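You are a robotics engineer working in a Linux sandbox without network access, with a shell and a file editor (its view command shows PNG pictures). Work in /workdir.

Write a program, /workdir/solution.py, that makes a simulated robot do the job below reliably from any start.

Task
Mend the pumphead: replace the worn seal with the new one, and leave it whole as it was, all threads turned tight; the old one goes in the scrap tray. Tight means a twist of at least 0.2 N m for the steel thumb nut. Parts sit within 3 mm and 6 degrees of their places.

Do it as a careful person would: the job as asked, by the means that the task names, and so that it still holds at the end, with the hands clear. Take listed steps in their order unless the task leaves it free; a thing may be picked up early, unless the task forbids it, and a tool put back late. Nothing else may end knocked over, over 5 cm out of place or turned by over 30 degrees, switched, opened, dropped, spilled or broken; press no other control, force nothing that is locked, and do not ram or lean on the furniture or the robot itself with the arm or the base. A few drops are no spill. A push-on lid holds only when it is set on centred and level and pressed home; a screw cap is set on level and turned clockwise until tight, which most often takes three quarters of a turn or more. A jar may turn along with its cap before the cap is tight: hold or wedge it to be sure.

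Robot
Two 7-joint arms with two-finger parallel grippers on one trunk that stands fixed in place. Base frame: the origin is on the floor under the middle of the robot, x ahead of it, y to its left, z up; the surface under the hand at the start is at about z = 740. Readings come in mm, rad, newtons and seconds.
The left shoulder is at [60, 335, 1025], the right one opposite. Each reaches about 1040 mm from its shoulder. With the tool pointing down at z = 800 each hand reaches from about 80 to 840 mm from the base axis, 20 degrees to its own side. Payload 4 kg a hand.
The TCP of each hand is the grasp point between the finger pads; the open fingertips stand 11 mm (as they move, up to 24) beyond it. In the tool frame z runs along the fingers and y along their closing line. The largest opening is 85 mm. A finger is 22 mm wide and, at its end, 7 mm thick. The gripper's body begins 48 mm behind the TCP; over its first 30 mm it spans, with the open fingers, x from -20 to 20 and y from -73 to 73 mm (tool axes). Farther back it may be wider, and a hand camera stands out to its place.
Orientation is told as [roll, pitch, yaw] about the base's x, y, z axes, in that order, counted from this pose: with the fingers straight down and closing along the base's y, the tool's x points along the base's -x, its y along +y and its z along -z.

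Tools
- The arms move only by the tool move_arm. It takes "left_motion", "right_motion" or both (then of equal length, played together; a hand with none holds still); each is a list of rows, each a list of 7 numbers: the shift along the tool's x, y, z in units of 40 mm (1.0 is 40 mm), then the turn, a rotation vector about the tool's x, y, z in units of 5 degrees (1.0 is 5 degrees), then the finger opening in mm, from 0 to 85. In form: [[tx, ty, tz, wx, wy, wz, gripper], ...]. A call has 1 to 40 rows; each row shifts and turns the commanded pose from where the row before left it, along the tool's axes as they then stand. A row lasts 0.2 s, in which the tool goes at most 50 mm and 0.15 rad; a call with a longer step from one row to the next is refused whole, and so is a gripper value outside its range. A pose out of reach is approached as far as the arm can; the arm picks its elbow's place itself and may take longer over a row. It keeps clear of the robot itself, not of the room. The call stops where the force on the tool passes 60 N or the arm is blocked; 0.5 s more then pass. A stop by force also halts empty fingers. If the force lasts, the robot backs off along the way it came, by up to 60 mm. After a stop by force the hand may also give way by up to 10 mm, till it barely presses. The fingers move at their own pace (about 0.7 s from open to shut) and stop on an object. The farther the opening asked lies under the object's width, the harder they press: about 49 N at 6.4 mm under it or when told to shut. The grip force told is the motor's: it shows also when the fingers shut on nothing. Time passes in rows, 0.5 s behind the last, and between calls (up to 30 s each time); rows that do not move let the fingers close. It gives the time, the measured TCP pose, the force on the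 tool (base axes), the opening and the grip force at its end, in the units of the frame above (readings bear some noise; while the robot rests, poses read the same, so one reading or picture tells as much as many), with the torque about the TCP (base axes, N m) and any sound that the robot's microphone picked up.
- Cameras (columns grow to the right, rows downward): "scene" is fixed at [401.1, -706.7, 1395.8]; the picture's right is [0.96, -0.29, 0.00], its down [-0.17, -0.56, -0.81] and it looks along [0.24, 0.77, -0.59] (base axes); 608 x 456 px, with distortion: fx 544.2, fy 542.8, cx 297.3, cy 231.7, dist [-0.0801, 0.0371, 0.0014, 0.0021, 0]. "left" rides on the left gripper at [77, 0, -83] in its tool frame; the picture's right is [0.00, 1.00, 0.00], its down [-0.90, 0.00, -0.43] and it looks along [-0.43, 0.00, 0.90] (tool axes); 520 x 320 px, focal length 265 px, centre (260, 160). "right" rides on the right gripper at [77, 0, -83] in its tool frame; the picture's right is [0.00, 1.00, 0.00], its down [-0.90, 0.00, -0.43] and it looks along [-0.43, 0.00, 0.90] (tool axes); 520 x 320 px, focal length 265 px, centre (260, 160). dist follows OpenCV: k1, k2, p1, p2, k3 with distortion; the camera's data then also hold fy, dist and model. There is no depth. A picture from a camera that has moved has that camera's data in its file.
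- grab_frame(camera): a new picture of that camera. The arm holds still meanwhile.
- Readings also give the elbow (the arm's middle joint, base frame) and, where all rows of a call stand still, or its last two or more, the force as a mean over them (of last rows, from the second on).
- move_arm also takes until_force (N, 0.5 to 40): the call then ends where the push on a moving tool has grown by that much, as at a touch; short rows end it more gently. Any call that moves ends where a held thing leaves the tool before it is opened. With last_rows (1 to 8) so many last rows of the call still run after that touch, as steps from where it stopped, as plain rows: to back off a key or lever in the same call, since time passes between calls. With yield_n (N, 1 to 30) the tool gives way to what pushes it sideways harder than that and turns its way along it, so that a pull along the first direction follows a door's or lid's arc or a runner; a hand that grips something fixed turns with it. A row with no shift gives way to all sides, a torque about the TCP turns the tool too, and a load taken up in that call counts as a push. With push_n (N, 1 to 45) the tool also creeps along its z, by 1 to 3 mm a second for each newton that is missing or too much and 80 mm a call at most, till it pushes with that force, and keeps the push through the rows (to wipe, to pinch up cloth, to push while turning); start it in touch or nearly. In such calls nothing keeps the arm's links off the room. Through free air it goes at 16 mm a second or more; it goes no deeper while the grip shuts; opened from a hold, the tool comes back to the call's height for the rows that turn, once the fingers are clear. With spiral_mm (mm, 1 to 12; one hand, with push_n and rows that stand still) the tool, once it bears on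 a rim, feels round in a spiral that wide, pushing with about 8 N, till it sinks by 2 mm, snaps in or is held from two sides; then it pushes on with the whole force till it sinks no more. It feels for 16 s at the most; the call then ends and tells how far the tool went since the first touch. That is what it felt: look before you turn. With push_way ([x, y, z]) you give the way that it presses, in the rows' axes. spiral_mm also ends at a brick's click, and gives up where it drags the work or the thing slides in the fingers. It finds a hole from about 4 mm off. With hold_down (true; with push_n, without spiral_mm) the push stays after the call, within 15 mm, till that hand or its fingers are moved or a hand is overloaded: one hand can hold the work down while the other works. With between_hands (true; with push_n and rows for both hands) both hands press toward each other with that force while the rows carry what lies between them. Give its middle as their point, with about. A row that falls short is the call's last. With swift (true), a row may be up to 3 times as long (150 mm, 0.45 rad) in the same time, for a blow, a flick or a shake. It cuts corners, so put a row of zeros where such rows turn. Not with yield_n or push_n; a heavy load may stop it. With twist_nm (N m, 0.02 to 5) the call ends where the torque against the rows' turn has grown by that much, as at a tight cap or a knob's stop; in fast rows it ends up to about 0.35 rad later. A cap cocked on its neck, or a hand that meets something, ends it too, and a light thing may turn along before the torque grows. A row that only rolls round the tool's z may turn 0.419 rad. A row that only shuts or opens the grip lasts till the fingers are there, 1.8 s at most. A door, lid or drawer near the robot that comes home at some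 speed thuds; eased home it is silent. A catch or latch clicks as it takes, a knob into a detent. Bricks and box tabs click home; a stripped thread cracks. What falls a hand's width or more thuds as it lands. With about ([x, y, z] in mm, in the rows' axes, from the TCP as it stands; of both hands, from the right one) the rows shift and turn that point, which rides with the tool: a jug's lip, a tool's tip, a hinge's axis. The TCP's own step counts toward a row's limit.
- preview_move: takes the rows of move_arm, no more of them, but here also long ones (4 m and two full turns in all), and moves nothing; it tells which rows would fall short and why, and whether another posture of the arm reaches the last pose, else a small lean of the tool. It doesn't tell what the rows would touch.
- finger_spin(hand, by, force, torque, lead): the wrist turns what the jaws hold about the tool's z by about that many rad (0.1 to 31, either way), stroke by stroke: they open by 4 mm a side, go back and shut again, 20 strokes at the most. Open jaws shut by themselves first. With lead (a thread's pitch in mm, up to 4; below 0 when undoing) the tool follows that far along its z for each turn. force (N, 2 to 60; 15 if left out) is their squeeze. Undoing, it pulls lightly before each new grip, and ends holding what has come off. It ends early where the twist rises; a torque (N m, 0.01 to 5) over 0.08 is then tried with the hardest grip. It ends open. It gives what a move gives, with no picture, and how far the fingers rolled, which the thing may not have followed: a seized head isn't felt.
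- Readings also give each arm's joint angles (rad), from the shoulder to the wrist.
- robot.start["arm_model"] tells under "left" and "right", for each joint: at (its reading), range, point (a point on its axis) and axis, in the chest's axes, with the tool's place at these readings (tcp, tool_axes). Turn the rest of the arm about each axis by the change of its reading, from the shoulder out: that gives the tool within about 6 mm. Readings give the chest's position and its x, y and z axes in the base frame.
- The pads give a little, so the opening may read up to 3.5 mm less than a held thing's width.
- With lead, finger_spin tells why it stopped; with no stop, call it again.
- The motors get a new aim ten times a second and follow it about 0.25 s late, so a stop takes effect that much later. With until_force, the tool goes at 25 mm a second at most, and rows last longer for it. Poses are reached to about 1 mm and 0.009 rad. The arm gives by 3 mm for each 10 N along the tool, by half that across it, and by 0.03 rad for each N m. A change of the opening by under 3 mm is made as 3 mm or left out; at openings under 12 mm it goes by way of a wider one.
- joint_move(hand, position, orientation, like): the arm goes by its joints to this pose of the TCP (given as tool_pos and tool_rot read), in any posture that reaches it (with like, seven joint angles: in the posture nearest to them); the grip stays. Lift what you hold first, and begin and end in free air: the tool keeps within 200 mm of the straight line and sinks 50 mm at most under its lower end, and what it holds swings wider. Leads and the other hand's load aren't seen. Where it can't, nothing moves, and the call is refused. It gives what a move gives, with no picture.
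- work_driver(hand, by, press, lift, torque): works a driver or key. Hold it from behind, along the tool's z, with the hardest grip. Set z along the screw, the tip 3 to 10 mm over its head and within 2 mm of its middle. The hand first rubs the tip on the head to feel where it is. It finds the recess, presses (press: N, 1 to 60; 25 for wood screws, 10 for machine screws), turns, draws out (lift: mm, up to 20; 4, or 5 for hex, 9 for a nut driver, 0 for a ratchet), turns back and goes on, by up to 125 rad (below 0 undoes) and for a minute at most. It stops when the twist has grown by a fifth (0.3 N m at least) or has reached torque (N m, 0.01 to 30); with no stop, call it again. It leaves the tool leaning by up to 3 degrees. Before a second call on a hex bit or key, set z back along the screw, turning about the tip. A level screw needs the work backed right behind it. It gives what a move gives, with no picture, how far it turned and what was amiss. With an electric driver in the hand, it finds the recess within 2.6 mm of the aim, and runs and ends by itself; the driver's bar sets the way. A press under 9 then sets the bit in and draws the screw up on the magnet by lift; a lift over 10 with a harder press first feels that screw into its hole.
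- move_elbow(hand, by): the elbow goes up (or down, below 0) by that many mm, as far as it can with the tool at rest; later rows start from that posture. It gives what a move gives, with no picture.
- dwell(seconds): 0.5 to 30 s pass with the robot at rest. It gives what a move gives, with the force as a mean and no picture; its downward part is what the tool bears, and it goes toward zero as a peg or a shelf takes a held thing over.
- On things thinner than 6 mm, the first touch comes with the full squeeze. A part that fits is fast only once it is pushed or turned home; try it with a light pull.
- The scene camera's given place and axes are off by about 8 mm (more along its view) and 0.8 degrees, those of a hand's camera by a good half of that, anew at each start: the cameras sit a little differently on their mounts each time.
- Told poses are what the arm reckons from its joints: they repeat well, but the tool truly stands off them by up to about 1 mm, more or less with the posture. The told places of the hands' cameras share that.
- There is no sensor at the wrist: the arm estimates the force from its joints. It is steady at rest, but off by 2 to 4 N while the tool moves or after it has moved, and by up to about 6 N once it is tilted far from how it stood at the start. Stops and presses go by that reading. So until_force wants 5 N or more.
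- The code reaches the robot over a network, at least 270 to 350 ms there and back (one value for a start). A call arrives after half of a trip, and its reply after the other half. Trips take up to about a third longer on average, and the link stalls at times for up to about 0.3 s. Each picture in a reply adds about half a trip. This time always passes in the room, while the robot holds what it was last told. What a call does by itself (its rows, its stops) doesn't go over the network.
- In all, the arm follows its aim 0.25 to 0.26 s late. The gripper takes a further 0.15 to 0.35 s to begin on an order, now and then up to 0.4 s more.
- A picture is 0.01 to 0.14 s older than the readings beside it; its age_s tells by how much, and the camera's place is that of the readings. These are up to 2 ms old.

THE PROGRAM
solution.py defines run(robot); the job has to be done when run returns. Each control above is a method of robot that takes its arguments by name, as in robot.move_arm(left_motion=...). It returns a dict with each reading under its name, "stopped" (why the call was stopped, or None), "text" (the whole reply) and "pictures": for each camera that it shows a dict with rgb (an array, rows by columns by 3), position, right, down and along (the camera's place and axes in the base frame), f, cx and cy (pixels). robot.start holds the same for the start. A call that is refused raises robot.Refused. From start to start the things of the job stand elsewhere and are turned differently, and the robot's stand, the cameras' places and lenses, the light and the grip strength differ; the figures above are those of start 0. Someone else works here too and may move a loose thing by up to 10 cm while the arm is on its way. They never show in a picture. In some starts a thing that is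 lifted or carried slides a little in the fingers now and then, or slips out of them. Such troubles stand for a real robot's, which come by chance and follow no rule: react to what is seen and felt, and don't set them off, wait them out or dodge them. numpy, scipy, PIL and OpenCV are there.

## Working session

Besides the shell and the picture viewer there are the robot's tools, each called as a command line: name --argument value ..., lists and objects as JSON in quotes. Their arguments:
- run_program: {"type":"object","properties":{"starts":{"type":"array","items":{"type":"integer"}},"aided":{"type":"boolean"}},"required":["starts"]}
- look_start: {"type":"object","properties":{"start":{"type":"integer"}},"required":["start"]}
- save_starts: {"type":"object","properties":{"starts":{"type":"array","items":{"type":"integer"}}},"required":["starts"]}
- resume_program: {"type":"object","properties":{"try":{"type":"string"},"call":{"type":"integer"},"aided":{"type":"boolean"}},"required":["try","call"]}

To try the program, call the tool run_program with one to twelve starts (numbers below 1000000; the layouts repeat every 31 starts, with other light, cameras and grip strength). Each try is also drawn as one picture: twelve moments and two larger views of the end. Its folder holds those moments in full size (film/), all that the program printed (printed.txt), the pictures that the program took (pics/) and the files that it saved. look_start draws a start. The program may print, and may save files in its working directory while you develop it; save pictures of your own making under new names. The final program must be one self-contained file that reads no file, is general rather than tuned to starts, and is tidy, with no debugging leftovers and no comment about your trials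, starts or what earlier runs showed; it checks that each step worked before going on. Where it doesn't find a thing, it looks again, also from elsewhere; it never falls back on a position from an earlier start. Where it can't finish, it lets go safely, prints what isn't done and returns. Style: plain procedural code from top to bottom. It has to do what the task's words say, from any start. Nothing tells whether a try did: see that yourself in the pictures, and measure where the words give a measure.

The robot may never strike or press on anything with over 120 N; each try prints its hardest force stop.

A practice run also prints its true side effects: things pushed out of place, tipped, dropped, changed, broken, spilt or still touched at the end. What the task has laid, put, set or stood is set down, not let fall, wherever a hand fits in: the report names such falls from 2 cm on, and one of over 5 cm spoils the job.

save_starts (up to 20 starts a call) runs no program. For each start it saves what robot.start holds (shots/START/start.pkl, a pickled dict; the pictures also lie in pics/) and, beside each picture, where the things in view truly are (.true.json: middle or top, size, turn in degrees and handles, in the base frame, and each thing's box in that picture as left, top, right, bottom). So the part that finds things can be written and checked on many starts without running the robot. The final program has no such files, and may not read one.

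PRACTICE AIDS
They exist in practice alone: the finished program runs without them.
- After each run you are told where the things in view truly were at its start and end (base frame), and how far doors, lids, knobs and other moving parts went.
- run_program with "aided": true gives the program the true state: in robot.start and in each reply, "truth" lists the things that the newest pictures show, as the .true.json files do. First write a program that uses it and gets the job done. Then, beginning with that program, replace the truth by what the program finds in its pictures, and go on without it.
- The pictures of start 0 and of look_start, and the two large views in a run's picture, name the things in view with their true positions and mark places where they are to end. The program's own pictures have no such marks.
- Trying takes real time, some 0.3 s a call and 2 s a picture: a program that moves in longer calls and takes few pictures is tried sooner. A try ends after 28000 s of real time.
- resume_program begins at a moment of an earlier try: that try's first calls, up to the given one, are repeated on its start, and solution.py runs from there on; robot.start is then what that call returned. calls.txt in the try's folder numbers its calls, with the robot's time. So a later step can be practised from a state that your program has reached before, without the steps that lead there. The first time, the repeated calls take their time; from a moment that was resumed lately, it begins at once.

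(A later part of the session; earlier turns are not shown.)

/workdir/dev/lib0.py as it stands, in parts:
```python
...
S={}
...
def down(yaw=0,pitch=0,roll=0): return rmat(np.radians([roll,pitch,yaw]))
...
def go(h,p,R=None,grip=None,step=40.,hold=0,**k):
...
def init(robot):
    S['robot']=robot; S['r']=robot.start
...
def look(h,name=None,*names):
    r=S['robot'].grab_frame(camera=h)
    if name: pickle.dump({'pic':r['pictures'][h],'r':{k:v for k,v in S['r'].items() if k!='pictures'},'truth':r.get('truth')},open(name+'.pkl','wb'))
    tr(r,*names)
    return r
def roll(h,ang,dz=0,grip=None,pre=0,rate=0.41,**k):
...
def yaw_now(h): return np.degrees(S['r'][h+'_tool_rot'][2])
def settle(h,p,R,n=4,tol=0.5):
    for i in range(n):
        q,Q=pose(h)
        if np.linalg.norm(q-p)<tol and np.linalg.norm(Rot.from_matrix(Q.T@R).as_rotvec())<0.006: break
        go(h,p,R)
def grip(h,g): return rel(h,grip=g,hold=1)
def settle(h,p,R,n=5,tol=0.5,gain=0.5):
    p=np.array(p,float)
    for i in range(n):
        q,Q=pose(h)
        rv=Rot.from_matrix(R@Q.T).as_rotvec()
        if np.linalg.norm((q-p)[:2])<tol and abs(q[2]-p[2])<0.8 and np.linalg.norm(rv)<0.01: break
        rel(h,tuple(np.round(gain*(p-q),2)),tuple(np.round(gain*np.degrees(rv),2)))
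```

```bash
cd /workdir; cut -c1-200 runs/005_start0/printed.txt | grep -v -e '688.0, -25' -e '^        j' | head -40; cut -c1-220 runs/004_start0/printed.txt | grep -v -e '688.0, -25' -e '^        j' | head -60
```

```text
[0] go [688 -75 900] {} t=2.7 p=[687.8, -75.3, 900.4] rot=[0.0, 0.002, 0.002] F=[1.4, 0.8, 0.7] T=[-0.1, 0.26, -0.11] o=36.3 g=0.0 stop=None
[1] roll 5.21 0 {} t=8.4 p=[689.1, -76.4, 899.6] rot=[-0.003, -0.002, 1.068] F=[0.9, -0.1, 0.1] T=[0.14, 0.17, 0.01] o=36.3 g=0.0 stop=None
[2] go [688.  -75.  860.5] {} t=9.8 p=[686.9, -74.7, 861.4] rot=[0.005, 0.002, 1.075] F=[0.3, 0.0, 0.5] T=[0.13, 0.04, -0.02] o=36.3 g=0.1 stop=None
[3] roll -5.40 0.86 {} t=16.3 p=[687.5, -74.6, 863.0] rot=[0.002, 0.002, 0.19] F=[0.2, 1.2, -0.9] T=[-0.11, 0.1, 0.03] o=26.0 g=47.4 stop=None
[4] rel (0, 0, 3) (0, 0, 0) {} t=17.7 p=[687.5, -74.6, 863.0] rot=[0.002, 0.001, 0.187] F=[0.7, 1.3, -7.9] T=[-0.11, 0.08, 0.03] o=26.0 g=47.9 stop=None
        T steel thumb nut [688.0, -75.0, 843.0] [26.0, 26.0, 15.0] -142.0 0 [836.0, 851.0]
[5] rel (0, 0, -3) (0, 0, 0) {} t=19.2 p=[687.5, -74.6, 863.0] rot=[0.002, 0.001, 0.187] F=[-0.6, 0.6, -3.8] T=[-0.13, 0.17, -0.01] o=26.0 g=47.6 stop=None
[6] roll 5.40 0 {} t=25.5 p=[686.5, -74.3, 862.6] rot=[0.002, 0.004, 1.07] F=[0.8, 0.2, 1.3] T=[0.05, 0.13, -0.12] o=36.3 g=0.0 stop=None
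[7] go [688.  -75.  861.4] {} t=26.5 p=[689.1, -75.3, 861.4] rot=[0.002, 0.004, 1.075] F=[0.3, 0.5, 1.2] T=[-0.04, 0.15, -0.1] o=36.3 g=0.0 stop=None
[8] roll -5.40 0.86 {} t=33.3 p=[688.0, -74.5, 862.8] rot=[0.0, -0.004, 0.194] F=[-2.4, 1.7, -0.6] T=[-0.03, 0.26, -0.18] o=25.6 g=47.8 stop=None
[9] rel (0, 0, 3) (0, 0, 0) {} t=34.7 p=[688.0, -74.5, 862.8] rot=[0.0, -0.004, 0.199] F=[-1.2, 2.5, -4.7] T=[0.01, 0.19, -0.18] o=25.6 g=47.5 stop=None
        T steel thumb nut [688.0, -75.0, 844.0] [26.0, 26.0, 15.0] 169.0 0 [837.0, 852.0]
[10] rel (0, 0, -3) (0, 0, 0) {} t=36.2 p=[688.0, -74.5, 862.8] rot=[0.0, -0.004, 0.199] F=[-2.0, 1.8, -1.0] T=[0.02, 0.28, -0.16] o=25.6 g=47.8 stop=None
[11] roll 5.40 0 {} t=42.6 p=[688.2, -75.6, 863.1] rot=[-0.001, -0.002, 1.073] F=[0.5, -0.2, 0.8] T=[0.1, 0.07, -0.19] o=36.3 g=0.1 stop=None
[12] go [688.  -75.  862.2] {} t=43.6 p=[688.5, -74.4, 861.8] rot=[-0.001, -0.002, 1.073] F=[0.5, -0.5, 1.2] T=[0.13, 0.07, -0.15] o=36.3 g=0.1 stop=None
[13] roll -5.40 0.86 {} t=50.2 p=[688.0, -74.3, 863.3] rot=[-0.004, 0.0, 0.192] F=[1.1, 0.0, -1.1] T=[0.32, 0.22, -0.02] o=25.2 g=47.7 stop=None
[14] rel (0, 0, 3) (0, 0, 0) {} t=51.7 p=[688.1, -74.3, 863.4] rot=[-0.004, 0.0, 0.19] F=[1.5, -0.6, -7.3] T=[0.36, 0.19, -0.03] o=25.2 g=47.8 stop=None
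        T steel thumb nut [688.0, -75.0, 845.0] [26.0, 26.0, 15.0] 117.0 0 [837.0, 852.0]
[15] rel (0, 0, -3) (0, 0, 0) {} t=53.2 p=[688.0, -74.3, 863.3] rot=[-0.004, 0.0, 0.19] F=[-0.1, -1.6, -3.5] T=[0.34, 0.26, -0.02] o=25.2 g=47.1 stop=None
[16] roll 5.40 0 {} t=59.6 p=[688.0, -74.7, 863.3] rot=[0.002, -0.002, 1.066] F=[0.3, -0.8, -0.5] T=[0.24, 0.08, -0.05] o=35.9 g=0.0 stop=None
[17] go [688.  -75.  863.1] {} t=60.6 p=[688.0, -74.7, 863.3] rot=[0.002, -0.002, 1.072] F=[0.5, -0.8, -0.6] T=[0.24, 0.1, -0.06] o=35.9 g=0.1 stop=None
[18] roll -5.40 0.86 {} t=67.0 p=[687.9, -74.4, 864.5] rot=[0.002, -0.004, 0.194] F=[-1.6, 0.2, -0.5] T=[0.06, 0.07, -0.05] o=25.6 g=47.8 stop=None
[19] rel (0, 0, 3) (0, 0, 0) {} t=68.5 p=[687.9, -74.4, 864.5] rot=[0.002, -0.002, 0.192] F=[-0.1, 0.2, -7.2] T=[0.12, 0.01, 0.0] o=25.6 g=47.9 stop=None
        T steel thumb nut [688.0, -75.0, 846.0] [26.0, 26.0, 15.0] 66.0 0 [838.0, 853.0]
[20] rel (0, 0, -3) (0, 0, 0) {} t=70.0 p=[687.9, -74.4, 864.5] rot=[0.002, -0.004, 0.192] F=[0.3, 1.7, -3.2] T=[0.07, 0.06, 0.0] o=25.6 g=47.9 stop=None
[21] roll 5.40 0 {} t=76.4 p=[687.8, -74.8, 864.9] rot=[0.0, 0.002, 1.072] F=[0.5, 0.4, 0.7] T=[0.04, 0.09, -0.08] o=36.3 g=0.1 stop=None
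[22] go [688.  -75.  863.9] {} t=77.5 p=[688.0, -74.7, 863.3] rot=[0.0, 0.002, 1.073] F=[0.5, 0.6, 0.8] T=[-0.02, 0.1, -0.05] o=36.3 g=0.1 stop=None
[23] roll -5.40 0.86 {} t=84.1 p=[687.8, -74.6, 864.7] rot=[0.002, 0.0, 0.197] F=[-1.9, 2.7, -1.9] T=[0.08, 0.28, -0.17] o=25.6 g=47.7 stop=None
[24] rel (0, 0, 3) (0, 0, 0) {} t=85.6 p=[687.8, -74.6, 864.7] rot=[0.002, 0.002, 0.197] F=[-1.0, 3.1, -4.2] T=[0.06, 0.24, -0.18] o=25.6 g=47.6 stop=None
        T steel thumb nut [688.0, -75.0, 847.0] [26.0, 26.0, 15.0] 16.0 0 [839.0, 854.0]
[25] rel (0, 0, -3) (0, 0, 0) {} t=87.1 p=[687.8, -74.6, 864.7] rot=[0.002, 0.002, 0.197] F=[-1.7, 2.8, -1.6] T=[0.06, 0.28, -0.18] o=25.6 g=47.4 stop=None
[26] roll 5.40 0 {} t=94.5 p=[688.4, -74.6, 865.2] rot=[-0.003, 0.002, 1.069] F=[0.9, -1.1, -0.5] T=[0.19, 0.24, 0.02] o=36.3 g=0.0 stop=None
[27] go [688.  -75.  864.8] {} t=95.5 p=[688.2, -75.8, 865.1] rot=[-0.003, 0.002, 1.073] F=[1.3, -0.3, -0.3] T=[0.08, 0.34, 0.05] o=36.3 g=0.0 stop=None
[28] roll -5.40 0.86 {} t=102.1 p=[687.5, -74.6, 865.5] rot=[0.002, 0.0, 0.199] F=[-1.4, 2.8, -1.7] T=[0.18, 0.16, -0.09] o=24.8 g=47.5 stop=None
[29] rel (0, 0, 3) (0, 0, 0) {} t=103.5 p=[687.5, -74.6, 865.5] rot=[0.002, 0.0, 0.199] F=[-0.7, 3.1, -4.0] T=[0.19, 0.12, -0.08] o=24.8 g=47.3 stop=None
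        T steel thumb nut [688.0, -75.0, 848.0] [26.0, 26.0, 15.0] -34.0 0 [840.0, 855.0]
[30] rel (0, 0, -3) (0, 0, 0) {} t=105.0 p=[687.5, -74.6, 865.5] rot=[0.002, 0.0, 0.199] F=[-1.3, 2.8, -1.5] T=[0.2, 0.19, -0.09] o=24.8 g=47.7 stop=None
[31] roll 5.40 0 {} t=112.3 p=[687.7, -75.8, 865.7] rot=[0.002, -0.003, 1.07] F=[0.5, 0.7, 0.5] T=[-0.05, 0.14, -0.07] o=35.9 g=0.1 stop=None
[32] go [688.  -75.  865.7] {} t=113.3 p=[688.2, -74.7, 866.1] rot=[0.0, 0.003, 1.075] F=[0.6, 0.7, 0.1] T=[-0.01, 0.19, -0.07] o=35.9 g=0.1 stop=None
[33] roll -5.40 0.86 {} t=119.7 p=[688.0, -74.3, 867.4] rot=[0.0, -0.002, 0.19] F=[-4.2, -0.8, -1.6] T=[0.05, 0.08, -0.14] o=25.6 g=47.5 stop=None
[0] go [688 -75 900] {} t=3.1 p=[688.2, -76.5, 899.9] rot=[0.0, -0.002, 0.0] F=[1.5, 1.1, 0.2] T=[-0.12, 0.38, -0.13] o=38.0 g=0.0 stop=None
[1] rel (0, 0, 0) (0, 0, 0) {} t=4.1 p=[688.1, -76.3, 900.1] rot=[0.0, -0.002, 0.002] F=[1.6, 1.2, 0.0] T=[-0.11, 0.4, -0.13] o=38.0 g=0.0 stop=None
[2] rel (0, 0, 0) (0, 0, 0) {} t=5.1 p=[688.1, -76.3, 899.9] rot=[0.0, -0.002, 0.002] F=[1.5, 1.1, 0.1] T=[-0.11, 0.38, -0.13] o=38.0 g=0.1 stop=None
[3] rel (0, 0.3, 0) (0, 0, 0) {} t=6.1 p=[688.5, -75.3, 900.0] rot=[0.0, -0.002, 0.002] F=[1.1, 0.2, -0.4] T=[0.05, 0.27, -0.13] o=38.0 g=0.2 stop=None
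[4] rel (0, 0.3, 0) (0, 0, 0) {} t=7.1 p=[688.5, -75.4, 900.2] rot=[0.0, -0.002, 0.002] F=[1.1, 0.3, -0.4] T=[0.05, 0.26, -0.13] o=38.0 g=0.1 stop=None
[5] rel (0, 0.3, 0) (0, 0, 0) {} t=8.2 p=[688.5, -75.4, 900.2] rot=[0.0, -0.002, 0.002] F=[1.1, 0.3, -0.4] T=[0.06, 0.26, -0.13] o=38.0 g=0.0 stop=None
[6] rel (0, 0.3, 0) (0, 0, 0) {} t=9.2 p=[688.5, -75.4, 900.1] rot=[0.0, -0.002, 0.002] F=[1.0, 0.3, -0.4] T=[0.05, 0.25, -0.13] o=38.0 g=0.0 stop=None
[7] rel (0, 0.3, 0) (0, 0, 0) {} t=10.2 p=[688.8, -74.7, 900.0] rot=[0.0, -0.002, 0.002] F=[1.3, -0.2, -0.3] T=[0.1, 0.24, -0.09] o=38.0 g=0.0 stop=None
[8] rel (0, 0.3, 0) (0, 0, 0) {} t=11.3 p=[688.7, -74.8, 900.2] rot=[0.0, -0.002, 0.002] F=[1.2, -0.1, -0.3] T=[0.09, 0.22, -0.1] o=38.0 g=0.0 stop=None
[9] rel (0, -0.3, 0) (0, 0, 0) {} t=12.3 p=[688.7, -74.8, 900.1] rot=[0.0, -0.002, 0.002] F=[1.2, -0.2, -0.3] T=[0.1, 0.23, -0.09] o=38.0 g=0.1 stop=None
[10] rel (0, -0.3, 0) (0, 0, 0) {} t=13.3 p=[688.7, -74.8, 900.1] rot=[0.0, -0.002, 0.002] F=[1.2, -0.1, -0.3] T=[0.1, 0.23, -0.09] o=38.0 g=0.0 stop=None
[11] rel (0, -0.3, 0) (0, 0, 0) {} t=14.3 p=[688.5, -75.7, 900.0] rot=[0.0, -0.002, 0.002] F=[1.3, -0.1, -0.1] T=[0.14, 0.3, -0.09] o=38.0 g=0.1 stop=None
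[12] rel (0, -0.3, 0) (0, 0, 0) {} t=15.4 p=[688.5, -75.5, 900.3] rot=[0.0, -0.002, 0.002] F=[1.1, -0.1, -0.2] T=[0.14, 0.29, -0.1] o=38.0 g=0.1 stop=None
[13] rel (0, -0.3, 0) (0, 0, 0) {} t=16.4 p=[688.5, -75.5, 900.2] rot=[0.0, -0.002, 0.002] F=[1.2, -0.1, -0.3] T=[0.13, 0.29, -0.1] o=38.0 g=0.0 stop=None
[14] rel (0, -0.3, 0) (0, 0, 0) {} t=17.4 p=[688.5, -75.5, 900.2] rot=[0.0, -0.002, 0.002] F=[1.2, 0.0, -0.2] T=[0.12, 0.3, -0.11] o=38.0 g=0.1 stop=None
[15] rel (0.3, 0, 0) (0, 0, 0) {} t=18.4 p=[688.5, -75.5, 900.2] rot=[0.0, -0.002, 0.002] F=[1.2, -0.1, -0.2] T=[0.12, 0.3, -0.1] o=38.0 g=0.1 stop=None
[16] rel (0.3, 0, 0) (0, 0, 0) {} t=19.4 p=[688.5, -75.5, 900.2] rot=[0.0, -0.002, 0.002] F=[1.2, 0.0, -0.1] T=[0.13, 0.3, -0.11] o=38.0 g=0.2 stop=None
[17] rel (0.3, 0, 0) (0, 0, 0) {} t=20.5 p=[689.3, -75.4, 899.8] rot=[0.0, -0.002, 0.002] F=[1.2, 0.2, 0.1] T=[0.1, 0.3, -0.07] o=38.0 g=0.0 stop=None
[18] rel (0.3, 0, 0) (0, 0, 0) {} t=21.5 p=[689.3, -75.5, 900.0] rot=[0.0, -0.002, 0.002] F=[1.2, 0.2, 0.1] T=[0.1, 0.31, -0.08] o=38.0 g=0.1 stop=None
[19] rel (-0.3, 0, 0) (0, 0, 0) {} t=22.5 p=[689.3, -75.5, 899.9] rot=[0.0, -0.002, 0.002] F=[1.2, 0.1, 0.0] T=[0.11, 0.3, -0.07] o=38.0 g=0.0 stop=None
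[20] rel (-0.3, 0, 0) (0, 0, 0) {} t=23.5 p=[689.3, -75.5, 899.9] rot=[0.0, -0.002, 0.002] F=[1.2, 0.1, 0.0] T=[0.11, 0.31, -0.06] o=38.0 g=0.0 stop=None
[21] rel (-0.3, 0, 0) (0, 0, 0) {} t=24.6 p=[688.3, -75.6, 900.1] rot=[0.0, -0.002, 0.002] F=[1.0, 0.2, 0.3] T=[0.18, 0.28, -0.07] o=38.0 g=0.1 stop=None
[22] rel (-0.3, 0, 0) (0, 0, 0) {} t=25.6 p=[688.4, -75.6, 900.0] rot=[0.0, -0.002, 0.002] F=[1.1, 0.3, 0.3] T=[0.18, 0.29, -0.07] o=38.0 g=0.1 stop=None
[23] rel (0, 0, 0) (0, 0, 0) {} t=28.6 p=[688.4, -75.5, 900.0] rot=[0.0, -0.002, 0.002] F=[1.1, 0.2, 0.3] T=[0.18, 0.27, -0.08] o=38.0 g=0.0 stop=None
[24] go [688 -75 863] {} t=30.0 p=[687.8, -75.6, 863.2] rot=[-0.002, 0.0, 0.0] F=[0.1, 0.0, 0.6] T=[0.05, 0.22, -0.18] o=38.0 g=0.0 stop=None
[25] go [688 -75 863] {} t=31.0 p=[688.2, -74.5, 863.7] rot=[0.0, -0.003, 0.002] F=[-0.2, -0.4, -0.1] T=[0.1, 0.12, -0.22] o=38.0 g=0.0 stop=None
        T steel thumb nut [688.0, -75.0, 842.0] [26.0, 26.0, 15.0] -90.0 0 [835.0, 850.0]
[26] spin t=70.0 p=[687.3, -74.2, 864.9] rot=[-0.005, -0.002, -0.283] F=[1.0, 0.6, -0.2] T=[0.01, 0.16, 0.0] o=38.9 g=0.0 stop=None
       ['fingers rolled: -6.004', 'strokes: 3']
dict_keys(['stopped', 'text', 'clock', 'left_tool_pos', 'left_tool_rot', 'left_contact_force', 'left_mean force', 'left_torque', 'left_opening', 'left_grip_force', 'left_joint angles', 'left_elbow', 'right_tool_pos', 'ri
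        T steel thumb nut [688.0, -75.0, 843.0] [26.0, 26.0, 15.0] -106.0 0 [836.0, 851.0]
[27] spin t=141.5 p=[687.6, -74.4, 868.0] rot=[0.004, -0.011, 0.234] F=[0.7, 0.3, -0.1] T=[0.02, 0.16, -0.13] o=38.9 g=0.0 stop=None
       ['fingers rolled: -13.09', 'strokes: 5']
        T steel thumb nut [688.0, -75.0, 845.0] [26.0, 26.0, 15.0] -77.0 0 [838.0, 853.0]
[28] spin t=212.4 p=[687.7, -74.8, 870.4] rot=[0.014, -0.01, 0.236] F=[-0.1, 0.3, -0.3] T=[-0.02, 0.12, -0.07] o=38.9 g=0.1 stop=None
       ['fingers rolled: -12.566', 'strokes: 5']
        T steel thumb nut [688.0, -75.0, 847.0] [26.0, 26.0, 15.0] -79.0 0 [840.0, 855.0]
[29] spin t=289.9 p=[687.4, -73.9, 872.2] rot=[0.003, 0.021, -1.738] F=[-0.2, -0.7, 0.5] T=[0.16, 0.0, -0.04] o=38.4 g=0.1 stop=None
       ['fingers rolled: -10.612', 'strokes: 6']
        T steel thumb nut [688.0, -75.0, 848.0] [26.0, 26.0, 15.0] 101.0 0 [841.0, 856.0]
[30] spin t=360.2 p=[687.4, -74.9, 875.1] rot=[0.014, -0.014, 0.288] F=[0.1, 0.4, 1.1] T=[0.05, 0.02, 0.03] o=38.4 g=0.2 stop=None
       ['fingers rolled: -11.362', 'strokes: 6']
        T steel thumb nut [688.0, -75.0, 848.0] [26.0, 26.0, 15.0] 101.0 0 [841.0, 856.0]
[31] rel (0, 0, 20) (0, 0, 0) {} t=362.3 p=[688.0, -74.1, 895.0] rot=[0.014, -0.014, 0.288] F=[0.6, -0.8, 0.1] T=[0.24, 0.11, -0.03] o=22.5 g=0.0 stop=None
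        T steel thumb nut [688.0, -75.0, 848.0] [26.0, 26.0, 15.0] 101.0 0 [841.0, 856.0]
```

```bash
cd /workdir; cat > dev/e12.py <<'E'
def run(robot):
    init(robot)
    h='right'; S['gright']=0; S['h']=h
    look(h,None,'nut')
    grip(h,36)
    j=S['r'][h+'_joint angles'][6]
    roll(h,j-2.7)
    for k,rate in enumerate((0.41,0.41,0.1)):
        go(h,[687.5,-75,861.5],down(yaw_now(h))); settle(h,[687.5,-75,861.5],down(yaw_now(h)),n=2)
        grip(h,0)
        for i in range(4):
            roll(h,0.8,rate=rate); look(h,None,'nut')
        roll(h,-3.2,grip=36,pre=1)
    print('free baseline')
    for i in range(4): roll(h,0.8)
    grip(h,0)
    for i in range(6):
        roll(h,-0.4); look(h,None,'nut')
    for i in range(10):
        roll(h,0.4,twist_nm=0.4); look(h,None,'nut')
E
cat dev/lib0.py dev/e12.py > solution.py
```

```text
(no output)
```

resume_program --try "runs/013_start0" --call 374 --aided true

```text
start 0: the program ran to its end; ended at 846 s after 75 calls; force stops 0; side effects: ph nut1 is still touched; picture: runs/015_start0/film.png
truly, at the start (base frame, mm): wash housing middle [688.0, -50.0, 789.0], turned -90.0 degrees; seal middle [540.0, 94.0, 744.0], turned -150.0 degrees; steel head block middle [688.0, -50.0, 811.0], turned -90.0 degrees; clamp bar middle [688.0, -50.0, 830.0], turned -90.0 degrees; steel thumb nut middle [688.0, -25.0, 842.0], turned -90.0 degrees; steel thumb nut middle [688.0, -75.0, 842.0], turned -90.0 degrees; scrap top [725.0, -233.0, 744.0], turned -79.0 degrees; dark parts board middle [690.0, 191.0, 746.0], turned -97.0 degrees
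truly, at the end (base frame, mm): wash housing middle [688.0, -50.0, 789.0], turned -90.0 degrees; steel head block middle [688.0, -49.0, 811.0], turned -90.0 degrees; clamp bar middle [688.0, -50.0, 830.0], turned -90.0 degrees; steel thumb nut middle [561.0, -71.0, 747.0], turned -148.0 degrees; steel thumb nut middle [688.0, -75.0, 842.0], turned -171.0 degrees; worn seal middle [725.0, -234.0, 748.0], turned -90.0 degrees; scrap top [725.0, -233.0, 744.0], turned -79.0 degrees; scrap tray middle [725.0, -233.0, 751.0], turned -79.0 degrees; pump leaflet middle [969.0, -77.0, 873.0], turned -90.0 degrees; dark parts board middle [690.0, 191.0, 746.0], turned -97.0 degrees; red fitting middle [502.0, 587.0, 747.0], turned 90.0 degrees
740.0, 755.0]
        T steel thumb nut [688.0, -75.0, 842.0] [26.0, 26.0, 15.0] -148.0 0 [835.0, 850.0]
[41] roll 0.40 0 {'twist_nm': 0.4} t=838.3 p=[687.7, -74.7, 861.2] rot=[-0.004, -0.003, 3.101] F=[0.0, -0.5, 1.4] T=[0.22, -0.01, -0.29] o=25.2 g=48.8 stop= row 1 (right hand): the torque grew by the amount asked; the commanded pose is now the measured one
        j [0.614, 1.136, 0.84, 0.703, -0.747, 1.503, -0.15]
        T steel thumb nut [561.0, -71.0, 747.0] [26.0, 26.0, 15.0] -148.0 0 [740.0, 755.0]
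        T steel thumb nut [688.0, -75.0, 842.0] [26.0, 26.0, 15.0] -166.0 0 [835.0, 850.0]
[42] roll 0.40 0 {'twist_nm': 0.4} t=840.0 p=[687.5, -74.5, 860.6] rot=[-0.002, -0.003, 3.035] F=[-0.1, -0.6, 1.4] T=[0.11, -0.01, -0.27] o=25.2 g=48.4 stop= row 1 (right hand): the torque grew by the amount asked; the commanded pose is now the measured one
        j [0.613, 1.136, 0.833, 0.702, -0.74, 1.501, -0.22]
        T steel thumb nut [561.0, -71.0, 747.0] [26.0, 26.0, 15.0] -148.0 0 [740.0, 755.0]
        T steel thumb nut [688.0, -75.0, 842.0] [26.0, 26.0, 15.0] -170.0 0 [835.0, 850.0]
[43] roll 0.40 0 {'twist_nm': 0.4} t=841.6 p=[687.5, -74.5, 860.4] rot=[-0.002, -0.007, 2.974] F=[-0.6, -0.3, 0.8] T=[0.23, -0.17, -0.15] o=25.2 g=48.9 stop= row 1 (right hand): the torque grew by the amount asked; the commanded pose is now the measured one
        j [0.62, 1.145, 0.873, 0.7, -0.777, 1.515, -0.269]
        T steel thumb nut [561.0, -71.0, 747.0] [26.0, 26.0, 15.0] -148.0 0 [740.0, 755.0]
        T steel thumb nut [688.0, -75.0, 842.0] [26.0, 26.0, 15.0] -170.0 0 [835.0, 850.0]
[44] roll 0.40 0 {'twist_nm': 0.4} t=843.4 p=[687.7, -74.7, 860.4] rot=[-0.004, -0.007, 2.58] F=[-0.1, -1.1, 1.1] T=[0.27, -0.04, 0.0] o=25.2 g=48.4 stop=
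        j [0.637, 1.157, 0.946, 0.71, -0.846, 1.529, -0.641]
        T steel thumb nut [561.0, -71.0, 747.0] [26.0, 26.0, 15.0] -148.0 0 [740.0, 755.0]
        T steel thumb nut [688.0, -75.0, 842.0] [26.0, 26.0, 15.0] -171.0 0 [835.0, 850.0]
[45] roll 0.40 0 {'twist_nm': 0.4} t=845.1 p=[687.9, -74.8, 860.3] rot=[0.002, -0.005, 2.449] F=[0.5, -0.5, 0.8] T=[0.26, 0.03, -0.24] o=25.2 g=48.5 stop= row 1 (right hand): the torque grew by the amount asked; the commanded pose is now the measured one
        j [0.646, 1.171, 0.998, 0.703, -0.888, 1.548, -0.764]
        T steel thumb nut [561.0, -71.0, 747.0] [26.0, 26.0, 15.0] -148.0 0 [740.0, 755.0]
        T steel thumb nut [688.0, -75.0, 842.0] [26.0, 26.0, 15.0] -171.0 0 [835.0, 850.0]
```

```bash
cd /workdir; cut -c1-230 runs/015_start0/printed.txt | grep -v -e '561.0, -7' -e '^        j'
```

```text
        T steel thumb nut [688.0, -75.0, 842.0] [26.0, 26.0, 15.0] -164.0 0 [835.0, 850.0]
[0] rel [0 0 0] [0 0 0] {} t=752.6 p=[687.6, -73.5, 858.0] rot=[-0.002, 0.002, -1.588] F=[-0.5, -0.6, 1.9] T=[0.3, -0.03, -0.08] o=35.9 g=0.0 stop=
[1] roll -1.55 0 {} t=754.7 p=[687.9, -73.2, 858.0] rot=[0.005, -0.002, -0.038] F=[-1.0, -1.3, 2.1] T=[0.24, -0.03, -0.05] o=35.9 g=0.3 stop=
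[2] go [687.5 -75.  861.5] {} t=755.8 p=[687.1, -74.9, 861.3] rot=[-0.003, 0.0, -0.042] F=[-0.3, -0.6, 0.6] T=[0.17, -0.02, -0.14] o=35.9 g=0.0 stop=
[3] rel [0 0 0] [0 0 0] {} t=757.6 p=[687.1, -74.5, 861.5] rot=[-0.004, 0.0, -0.04] F=[0.5, 1.4, 0.6] T=[0.25, -0.11, 0.02] o=25.2 g=48.6 stop=
[4] roll 0.80 0 {} t=759.1 p=[687.3, -73.9, 861.0] rot=[-0.003, 0.007, -0.838] F=[2.4, 2.4, 1.6] T=[0.21, 0.16, 0.26] o=26.0 g=48.9 stop=
        T steel thumb nut [688.0, -75.0, 842.0] [26.0, 26.0, 15.0] -170.0 0 [835.0, 850.0]
[5] roll 0.80 0 {} t=761.0 p=[687.4, -76.3, 860.7] rot=[-0.004, -0.007, -1.641] F=[1.4, -1.9, 1.2] T=[0.17, 0.08, 0.06] o=25.2 g=48.8 stop=
        T steel thumb nut [688.0, -75.0, 842.0] [26.0, 26.0, 15.0] -170.0 0 [835.0, 850.0]
[6] roll 0.80 0 {} t=763.0 p=[687.6, -74.5, 860.8] rot=[0.0, -0.009, -2.435] F=[2.3, -1.6, 1.0] T=[0.34, 0.09, 0.15] o=26.0 g=48.6 stop=
        T steel thumb nut [688.0, -75.0, 842.0] [26.0, 26.0, 15.0] -171.0 0 [835.0, 850.0]
[7] roll 0.80 0 {} t=766.1 p=[687.6, -74.5, 860.9] rot=[0.002, -0.007, 3.044] F=[-0.9, -0.1, 1.3] T=[-0.05, -0.17, 0.11] o=25.2 g=49.0 stop=
        T steel thumb nut [688.0, -75.0, 842.0] [26.0, 26.0, 15.0] -171.0 0 [835.0, 850.0]
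[8] roll -3.20 0 {} t=770.7 p=[687.0, -75.4, 862.5] rot=[-0.002, 0.007, -0.042] F=[-0.1, -0.3, 0.5] T=[0.16, -0.08, -0.1] o=35.9 g=0.1 stop=
[9] go [687.5 -75.  861.5] {} t=772.5 p=[687.8, -74.4, 860.0] rot=[-0.005, -0.004, -0.044] F=[0.4, -0.4, 1.2] T=[0.18, 0.0, -0.1] o=35.9 g=0.2 stop=
[10] rel [-0.15 -0.3   0.75] [0.15 0.11 0.  ] {} t=773.5 p=[687.8, -74.5, 861.1] rot=[-0.005, -0.004, -0.044] F=[-0.1, -0.2, 0.8] T=[0.16, -0.06, -0.15] o=35.9 g=0.0 stop=
[11] rel [-0.15 -0.25  0.2 ] [0.15 0.11 0.  ] {} t=774.6 p=[687.5, -75.5, 861.0] rot=[0.007, 0.003, -0.043] F=[0.2, -0.2, 1.2] T=[0.15, 0.02, -0.17] o=35.9 g=0.1 stop=
[12] rel [0 0 0] [0 0 0] {} t=776.4 p=[687.5, -74.5, 861.3] rot=[0.007, 0.004, -0.045] F=[1.4, 1.9, 1.1] T=[0.03, 0.07, -0.28] o=25.2 g=48.9 stop=
[13] roll 0.80 0 {} t=777.9 p=[687.5, -74.4, 860.4] rot=[0.003, 0.009, -0.834] F=[2.5, 2.4, 0.6] T=[0.29, 0.02, 0.19] o=26.0 g=48.9 stop=
        T steel thumb nut [688.0, -75.0, 842.0] [26.0, 26.0, 15.0] -171.0 0 [835.0, 850.0]
[14] roll 0.80 0 {} t=780.6 p=[687.7, -75.9, 860.3] rot=[-0.003, 0.005, -1.641] F=[4.4, -1.6, -2.0] T=[0.1, 0.19, -0.17] o=25.2 g=49.0 stop=
        T steel thumb nut [688.0, -75.0, 842.0] [26.0, 26.0, 15.0] -171.0 0 [835.0, 850.0]
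[15] roll 0.80 0 {} t=782.5 p=[687.2, -75.0, 860.7] rot=[-0.007, 0.002, -2.429] F=[0.7, -3.0, -0.7] T=[0.22, 0.11, 0.25] o=26.0 g=48.3 stop=
        T steel thumb nut [688.0, -75.0, 842.0] [26.0, 26.0, 15.0] -172.0 0 [835.0, 850.0]
[16] roll 0.80 0 {} t=784.6 p=[687.0, -74.7, 860.8] rot=[-0.005, -0.002, 3.044] F=[-0.5, -2.0, -1.1] T=[0.34, -0.07, 0.07] o=25.2 g=48.6 stop=
        T steel thumb nut [688.0, -75.0, 842.0] [26.0, 26.0, 15.0] -172.0 0 [835.0, 850.0]
[17] roll -3.20 0 {} t=790.0 p=[687.5, -75.3, 861.5] rot=[0.007, 0.0, -0.044] F=[0.7, -0.1, 1.0] T=[0.04, 0.21, -0.02] o=35.9 g=0.1 stop=
[18] go [687.5 -75.  861.5] {} t=791.0 p=[687.6, -74.9, 861.3] rot=[-0.002, 0.004, -0.044] F=[0.7, 0.0, 1.3] T=[0.1, 0.13, 0.0] o=35.9 g=0.2 stop=
[19] rel [0 0 0] [0 0 0] {} t=792.9 p=[687.7, -74.6, 861.4] rot=[-0.002, 0.003, -0.045] F=[0.4, -0.3, 1.9] T=[0.36, 0.16, -0.08] o=25.6 g=48.9 stop=
[20] roll 0.80 0 {} t=795.3 p=[687.7, -74.6, 860.9] rot=[-0.001, 0.002, -0.827] F=[0.1, 0.3, 1.6] T=[0.07, 0.01, 0.3] o=25.6 g=48.8 stop=
        T steel thumb nut [688.0, -75.0, 842.0] [26.0, 26.0, 15.0] -172.0 0 [835.0, 850.0]
[21] roll 0.80 0 {} t=798.2 p=[687.7, -75.3, 860.8] rot=[-0.005, -0.002, -1.642] F=[-1.7, -2.0, 0.8] T=[0.16, -0.07, -0.03] o=25.2 g=48.5 stop=
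        T steel thumb nut [688.0, -75.0, 842.0] [26.0, 26.0, 15.0] -173.0 0 [835.0, 850.0]
[22] roll 0.80 0 {} t=801.8 p=[687.5, -74.7, 860.8] rot=[0.003, -0.002, -2.433] F=[2.5, 1.6, 1.8] T=[0.3, 0.08, -0.09] o=25.6 g=49.0 stop=
        T steel thumb nut [688.0, -75.0, 842.0] [26.0, 26.0, 15.0] -173.0 0 [835.0, 850.0]
[23] roll 0.80 0 {} t=804.8 p=[687.1, -74.6, 860.9] rot=[0.0, -0.004, 3.042] F=[-0.9, 2.4, 0.1] T=[0.22, -0.08, 0.03] o=25.2 g=48.3 stop=
        T steel thumb nut [688.0, -75.0, 842.0] [26.0, 26.0, 15.0] -174.0 0 [835.0, 850.0]
[24] roll -3.20 0 {} t=810.5 p=[687.4, -75.0, 861.4] rot=[-0.002, 0.002, -0.044] F=[-0.1, 1.0, 1.0] T=[-0.01, -0.07, -0.06] o=35.9 g=0.0 stop=
free baseline
[25] roll 0.80 0 {} t=812.1 p=[687.7, -75.1, 861.6] rot=[-0.002, -0.002, -0.845] F=[-0.1, -0.5, 0.2] T=[0.12, -0.03, -0.05] o=35.9 g=0.1 stop=
[26] roll 0.80 0 {} t=813.6 p=[687.9, -75.4, 861.8] rot=[-0.002, -0.002, -1.649] F=[-0.1, -0.5, 0.1] T=[0.21, -0.13, -0.15] o=35.9 g=0.0 stop=
[27] roll 0.80 0 {} t=815.1 p=[687.8, -74.6, 861.8] rot=[-0.002, -0.002, -2.443] F=[-0.2, -1.2, 0.5] T=[0.3, -0.01, -0.08] o=35.9 g=0.0 stop=
[28] roll 0.80 0 {} t=816.8 p=[687.8, -75.3, 861.3] rot=[0.003, -0.003, 3.042] F=[1.0, -0.7, 0.5] T=[0.13, 0.1, -0.1] o=35.9 g=0.1 stop=
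[29] rel [0 0 0] [0 0 0] {} t=818.6 p=[687.8, -74.8, 861.8] rot=[0.002, -0.003, 3.044] F=[1.0, 0.1, 1.0] T=[0.07, 0.0, -0.11] o=25.2 g=49.1 stop=
[30] roll -0.40 0 {} t=819.8 p=[687.6, -74.7, 861.8] rot=[0.005, -0.002, -2.847] F=[0.8, -0.2, 2.3] T=[0.32, 0.11, -0.35] o=25.2 g=48.6 stop=
        T steel thumb nut [688.0, -75.0, 842.0] [26.0, 26.0, 15.0] -152.0 0 [835.0, 850.0]
[31] roll -0.40 0 {} t=821.4 p=[687.6, -74.6, 861.8] rot=[0.005, -0.002, -2.442] F=[0.2, 0.2, 1.3] T=[0.09, -0.13, -0.12] o=25.2 g=49.1 stop=
        T steel thumb nut [688.0, -75.0, 842.0] [26.0, 26.0, 15.0] -129.0 0 [835.0, 850.0]
[32] roll -0.40 0 {} t=823.0 p=[687.7, -74.4, 862.2] rot=[0.005, -0.003, -2.044] F=[-0.8, -0.2, 3.7] T=[0.26, -0.09, -0.15] o=25.2 g=49.2 stop=
        T steel thumb nut [688.0, -75.0, 842.0] [26.0, 26.0, 15.0] -106.0 0 [835.0, 850.0]
[33] roll -0.40 0 {} t=824.8 p=[687.7, -74.5, 862.3] rot=[0.0, -0.004, -1.642] F=[-0.1, -0.2, 3.2] T=[0.41, -0.11, -0.18] o=25.2 g=48.5 stop=
        T steel thumb nut [688.0, -75.0, 843.0] [26.0, 26.0, 15.0] -83.0 0 [835.0, 850.0]
[34] roll -0.40 0 {} t=826.5 p=[687.7, -74.5, 862.4] rot=[-0.002, 0.0, -1.245] F=[0.2, 1.6, 2.8] T=[0.32, -0.16, -0.11] o=25.2 g=48.6 stop=
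        T steel thumb nut [688.0, -75.0, 843.0] [26.0, 26.0, 15.0] -60.0 0 [835.0, 850.0]
[35] roll -0.40 0 {} t=828.1 p=[687.7, -74.5, 862.5] rot=[-0.002, -0.002, -0.839] F=[0.7, 1.9, 2.5] T=[0.29, -0.03, -0.18] o=25.2 g=48.7 stop=
        T steel thumb nut [688.0, -75.0, 843.0] [26.0, 26.0, 15.0] -36.0 0 [835.0, 850.0]
[36] roll 0.40 0 {'twist_nm': 0.4} t=829.8 p=[687.8, -74.6, 862.4] rot=[-0.002, 0.003, -1.244] F=[-0.1, 0.0, 4.2] T=[0.23, 0.01, -0.17] o=25.2 g=48.8 stop=
        T steel thumb nut [688.0, -75.0, 843.0] [26.0, 26.0, 15.0] -59.0 0 [835.0, 850.0]
[37] roll 0.40 0 {'twist_nm': 0.4} t=831.5 p=[687.7, -74.5, 862.2] rot=[-0.002, -0.002, -1.646] F=[-0.4, 1.0, 4.0] T=[0.07, 0.02, -0.13] o=25.2 g=48.6 stop=
        T steel thumb nut [688.0, -75.0, 843.0] [26.0, 26.0, 15.0] -82.0 0 [835.0, 850.0]
[38] roll 0.40 0 {'twist_nm': 0.4} t=833.1 p=[687.7, -74.5, 862.0] rot=[0.0, -0.003, -2.046] F=[1.0, 1.9, 2.3] T=[0.19, 0.08, -0.19] o=25.2 g=48.9 stop=
        T steel thumb nut [688.0, -75.0, 842.0] [26.0, 26.0, 15.0] -104.0 0 [835.0, 850.0]
[39] roll 0.40 0 {'twist_nm': 0.4} t=834.8 p=[687.7, -74.7, 861.9] rot=[-0.003, -0.002, -2.438] F=[0.3, -0.1, 1.1] T=[0.17, 0.07, -0.09] o=25.2 g=48.9 stop=
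        T steel thumb nut [688.0, -75.0, 842.0] [26.0, 26.0, 15.0] -127.0 0 [835.0, 850.0]
[40] roll 0.40 0 {'twist_nm': 0.4} t=836.5 p=[687.6, -74.5, 861.4] rot=[0.004, -0.004, -2.839] F=[-0.8, -1.3, 0.8] T=[0.25, -0.17, -0.02] o=25.2 g=48.4 stop=
        T steel thumb nut [688.0, -75.0, 842.0] [26.0, 26.0, 15.0] -148.0 0 [835.0, 850.0]
[41] roll 0.40 0 {'twist_nm': 0.4} t=838.3 p=[687.7, -74.7, 861.2] rot=[-0.004, -0.003, 3.101] F=[0.0, -0.5, 1.4] T=[0.22, -0.01, -0.29] o=25.2 g=48.8 stop= row 1 (right hand): the torque grew by the amount asked; the commanded po
        T steel thumb nut [688.0, -75.0, 842.0] [26.0, 26.0, 15.0] -166.0 0 [835.0, 850.0]
[42] roll 0.40 0 {'twist_nm': 0.4} t=840.0 p=[687.5, -74.5, 860.6] rot=[-0.002, -0.003, 3.035] F=[-0.1, -0.6, 1.4] T=[0.11, -0.01, -0.27] o=25.2 g=48.4 stop= row 1 (right hand): the torque grew by the amount asked; the commanded p
        T steel thumb nut [688.0, -75.0, 842.0] [26.0, 26.0, 15.0] -170.0 0 [835.0, 850.0]
[43] roll 0.40 0 {'twist_nm': 0.4} t=841.6 p=[687.5, -74.5, 860.4] rot=[-0.002, -0.007, 2.974] F=[-0.6, -0.3, 0.8] T=[0.23, -0.17, -0.15] o=25.2 g=48.9 stop= row 1 (right hand): the torque grew by the amount asked; the commanded p
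        T steel thumb nut [688.0, -75.0, 842.0] [26.0, 26.0, 15.0] -170.0 0 [835.0, 850.0]
[44] roll 0.40 0 {'twist_nm': 0.4} t=843.4 p=[687.7, -74.7, 860.4] rot=[-0.004, -0.007, 2.58] F=[-0.1, -1.1, 1.1] T=[0.27, -0.04, 0.0] o=25.2 g=48.4 stop=
        T steel thumb nut [688.0, -75.0, 842.0] [26.0, 26.0, 15.0] -171.0 0 [835.0, 850.0]
[45] roll 0.40 0 {'twist_nm': 0.4} t=845.1 p=[687.9, -74.8, 860.3] rot=[0.002, -0.005, 2.449] F=[0.5, -0.5, 0.8] T=[0.26, 0.03, -0.24] o=25.2 g=48.5 stop= row 1 (right hand): the torque grew by the amount asked; the commanded pose
        T steel thumb nut [688.0, -75.0, 842.0] [26.0, 26.0, 15.0] -171.0 0 [835.0, 850.0]
```

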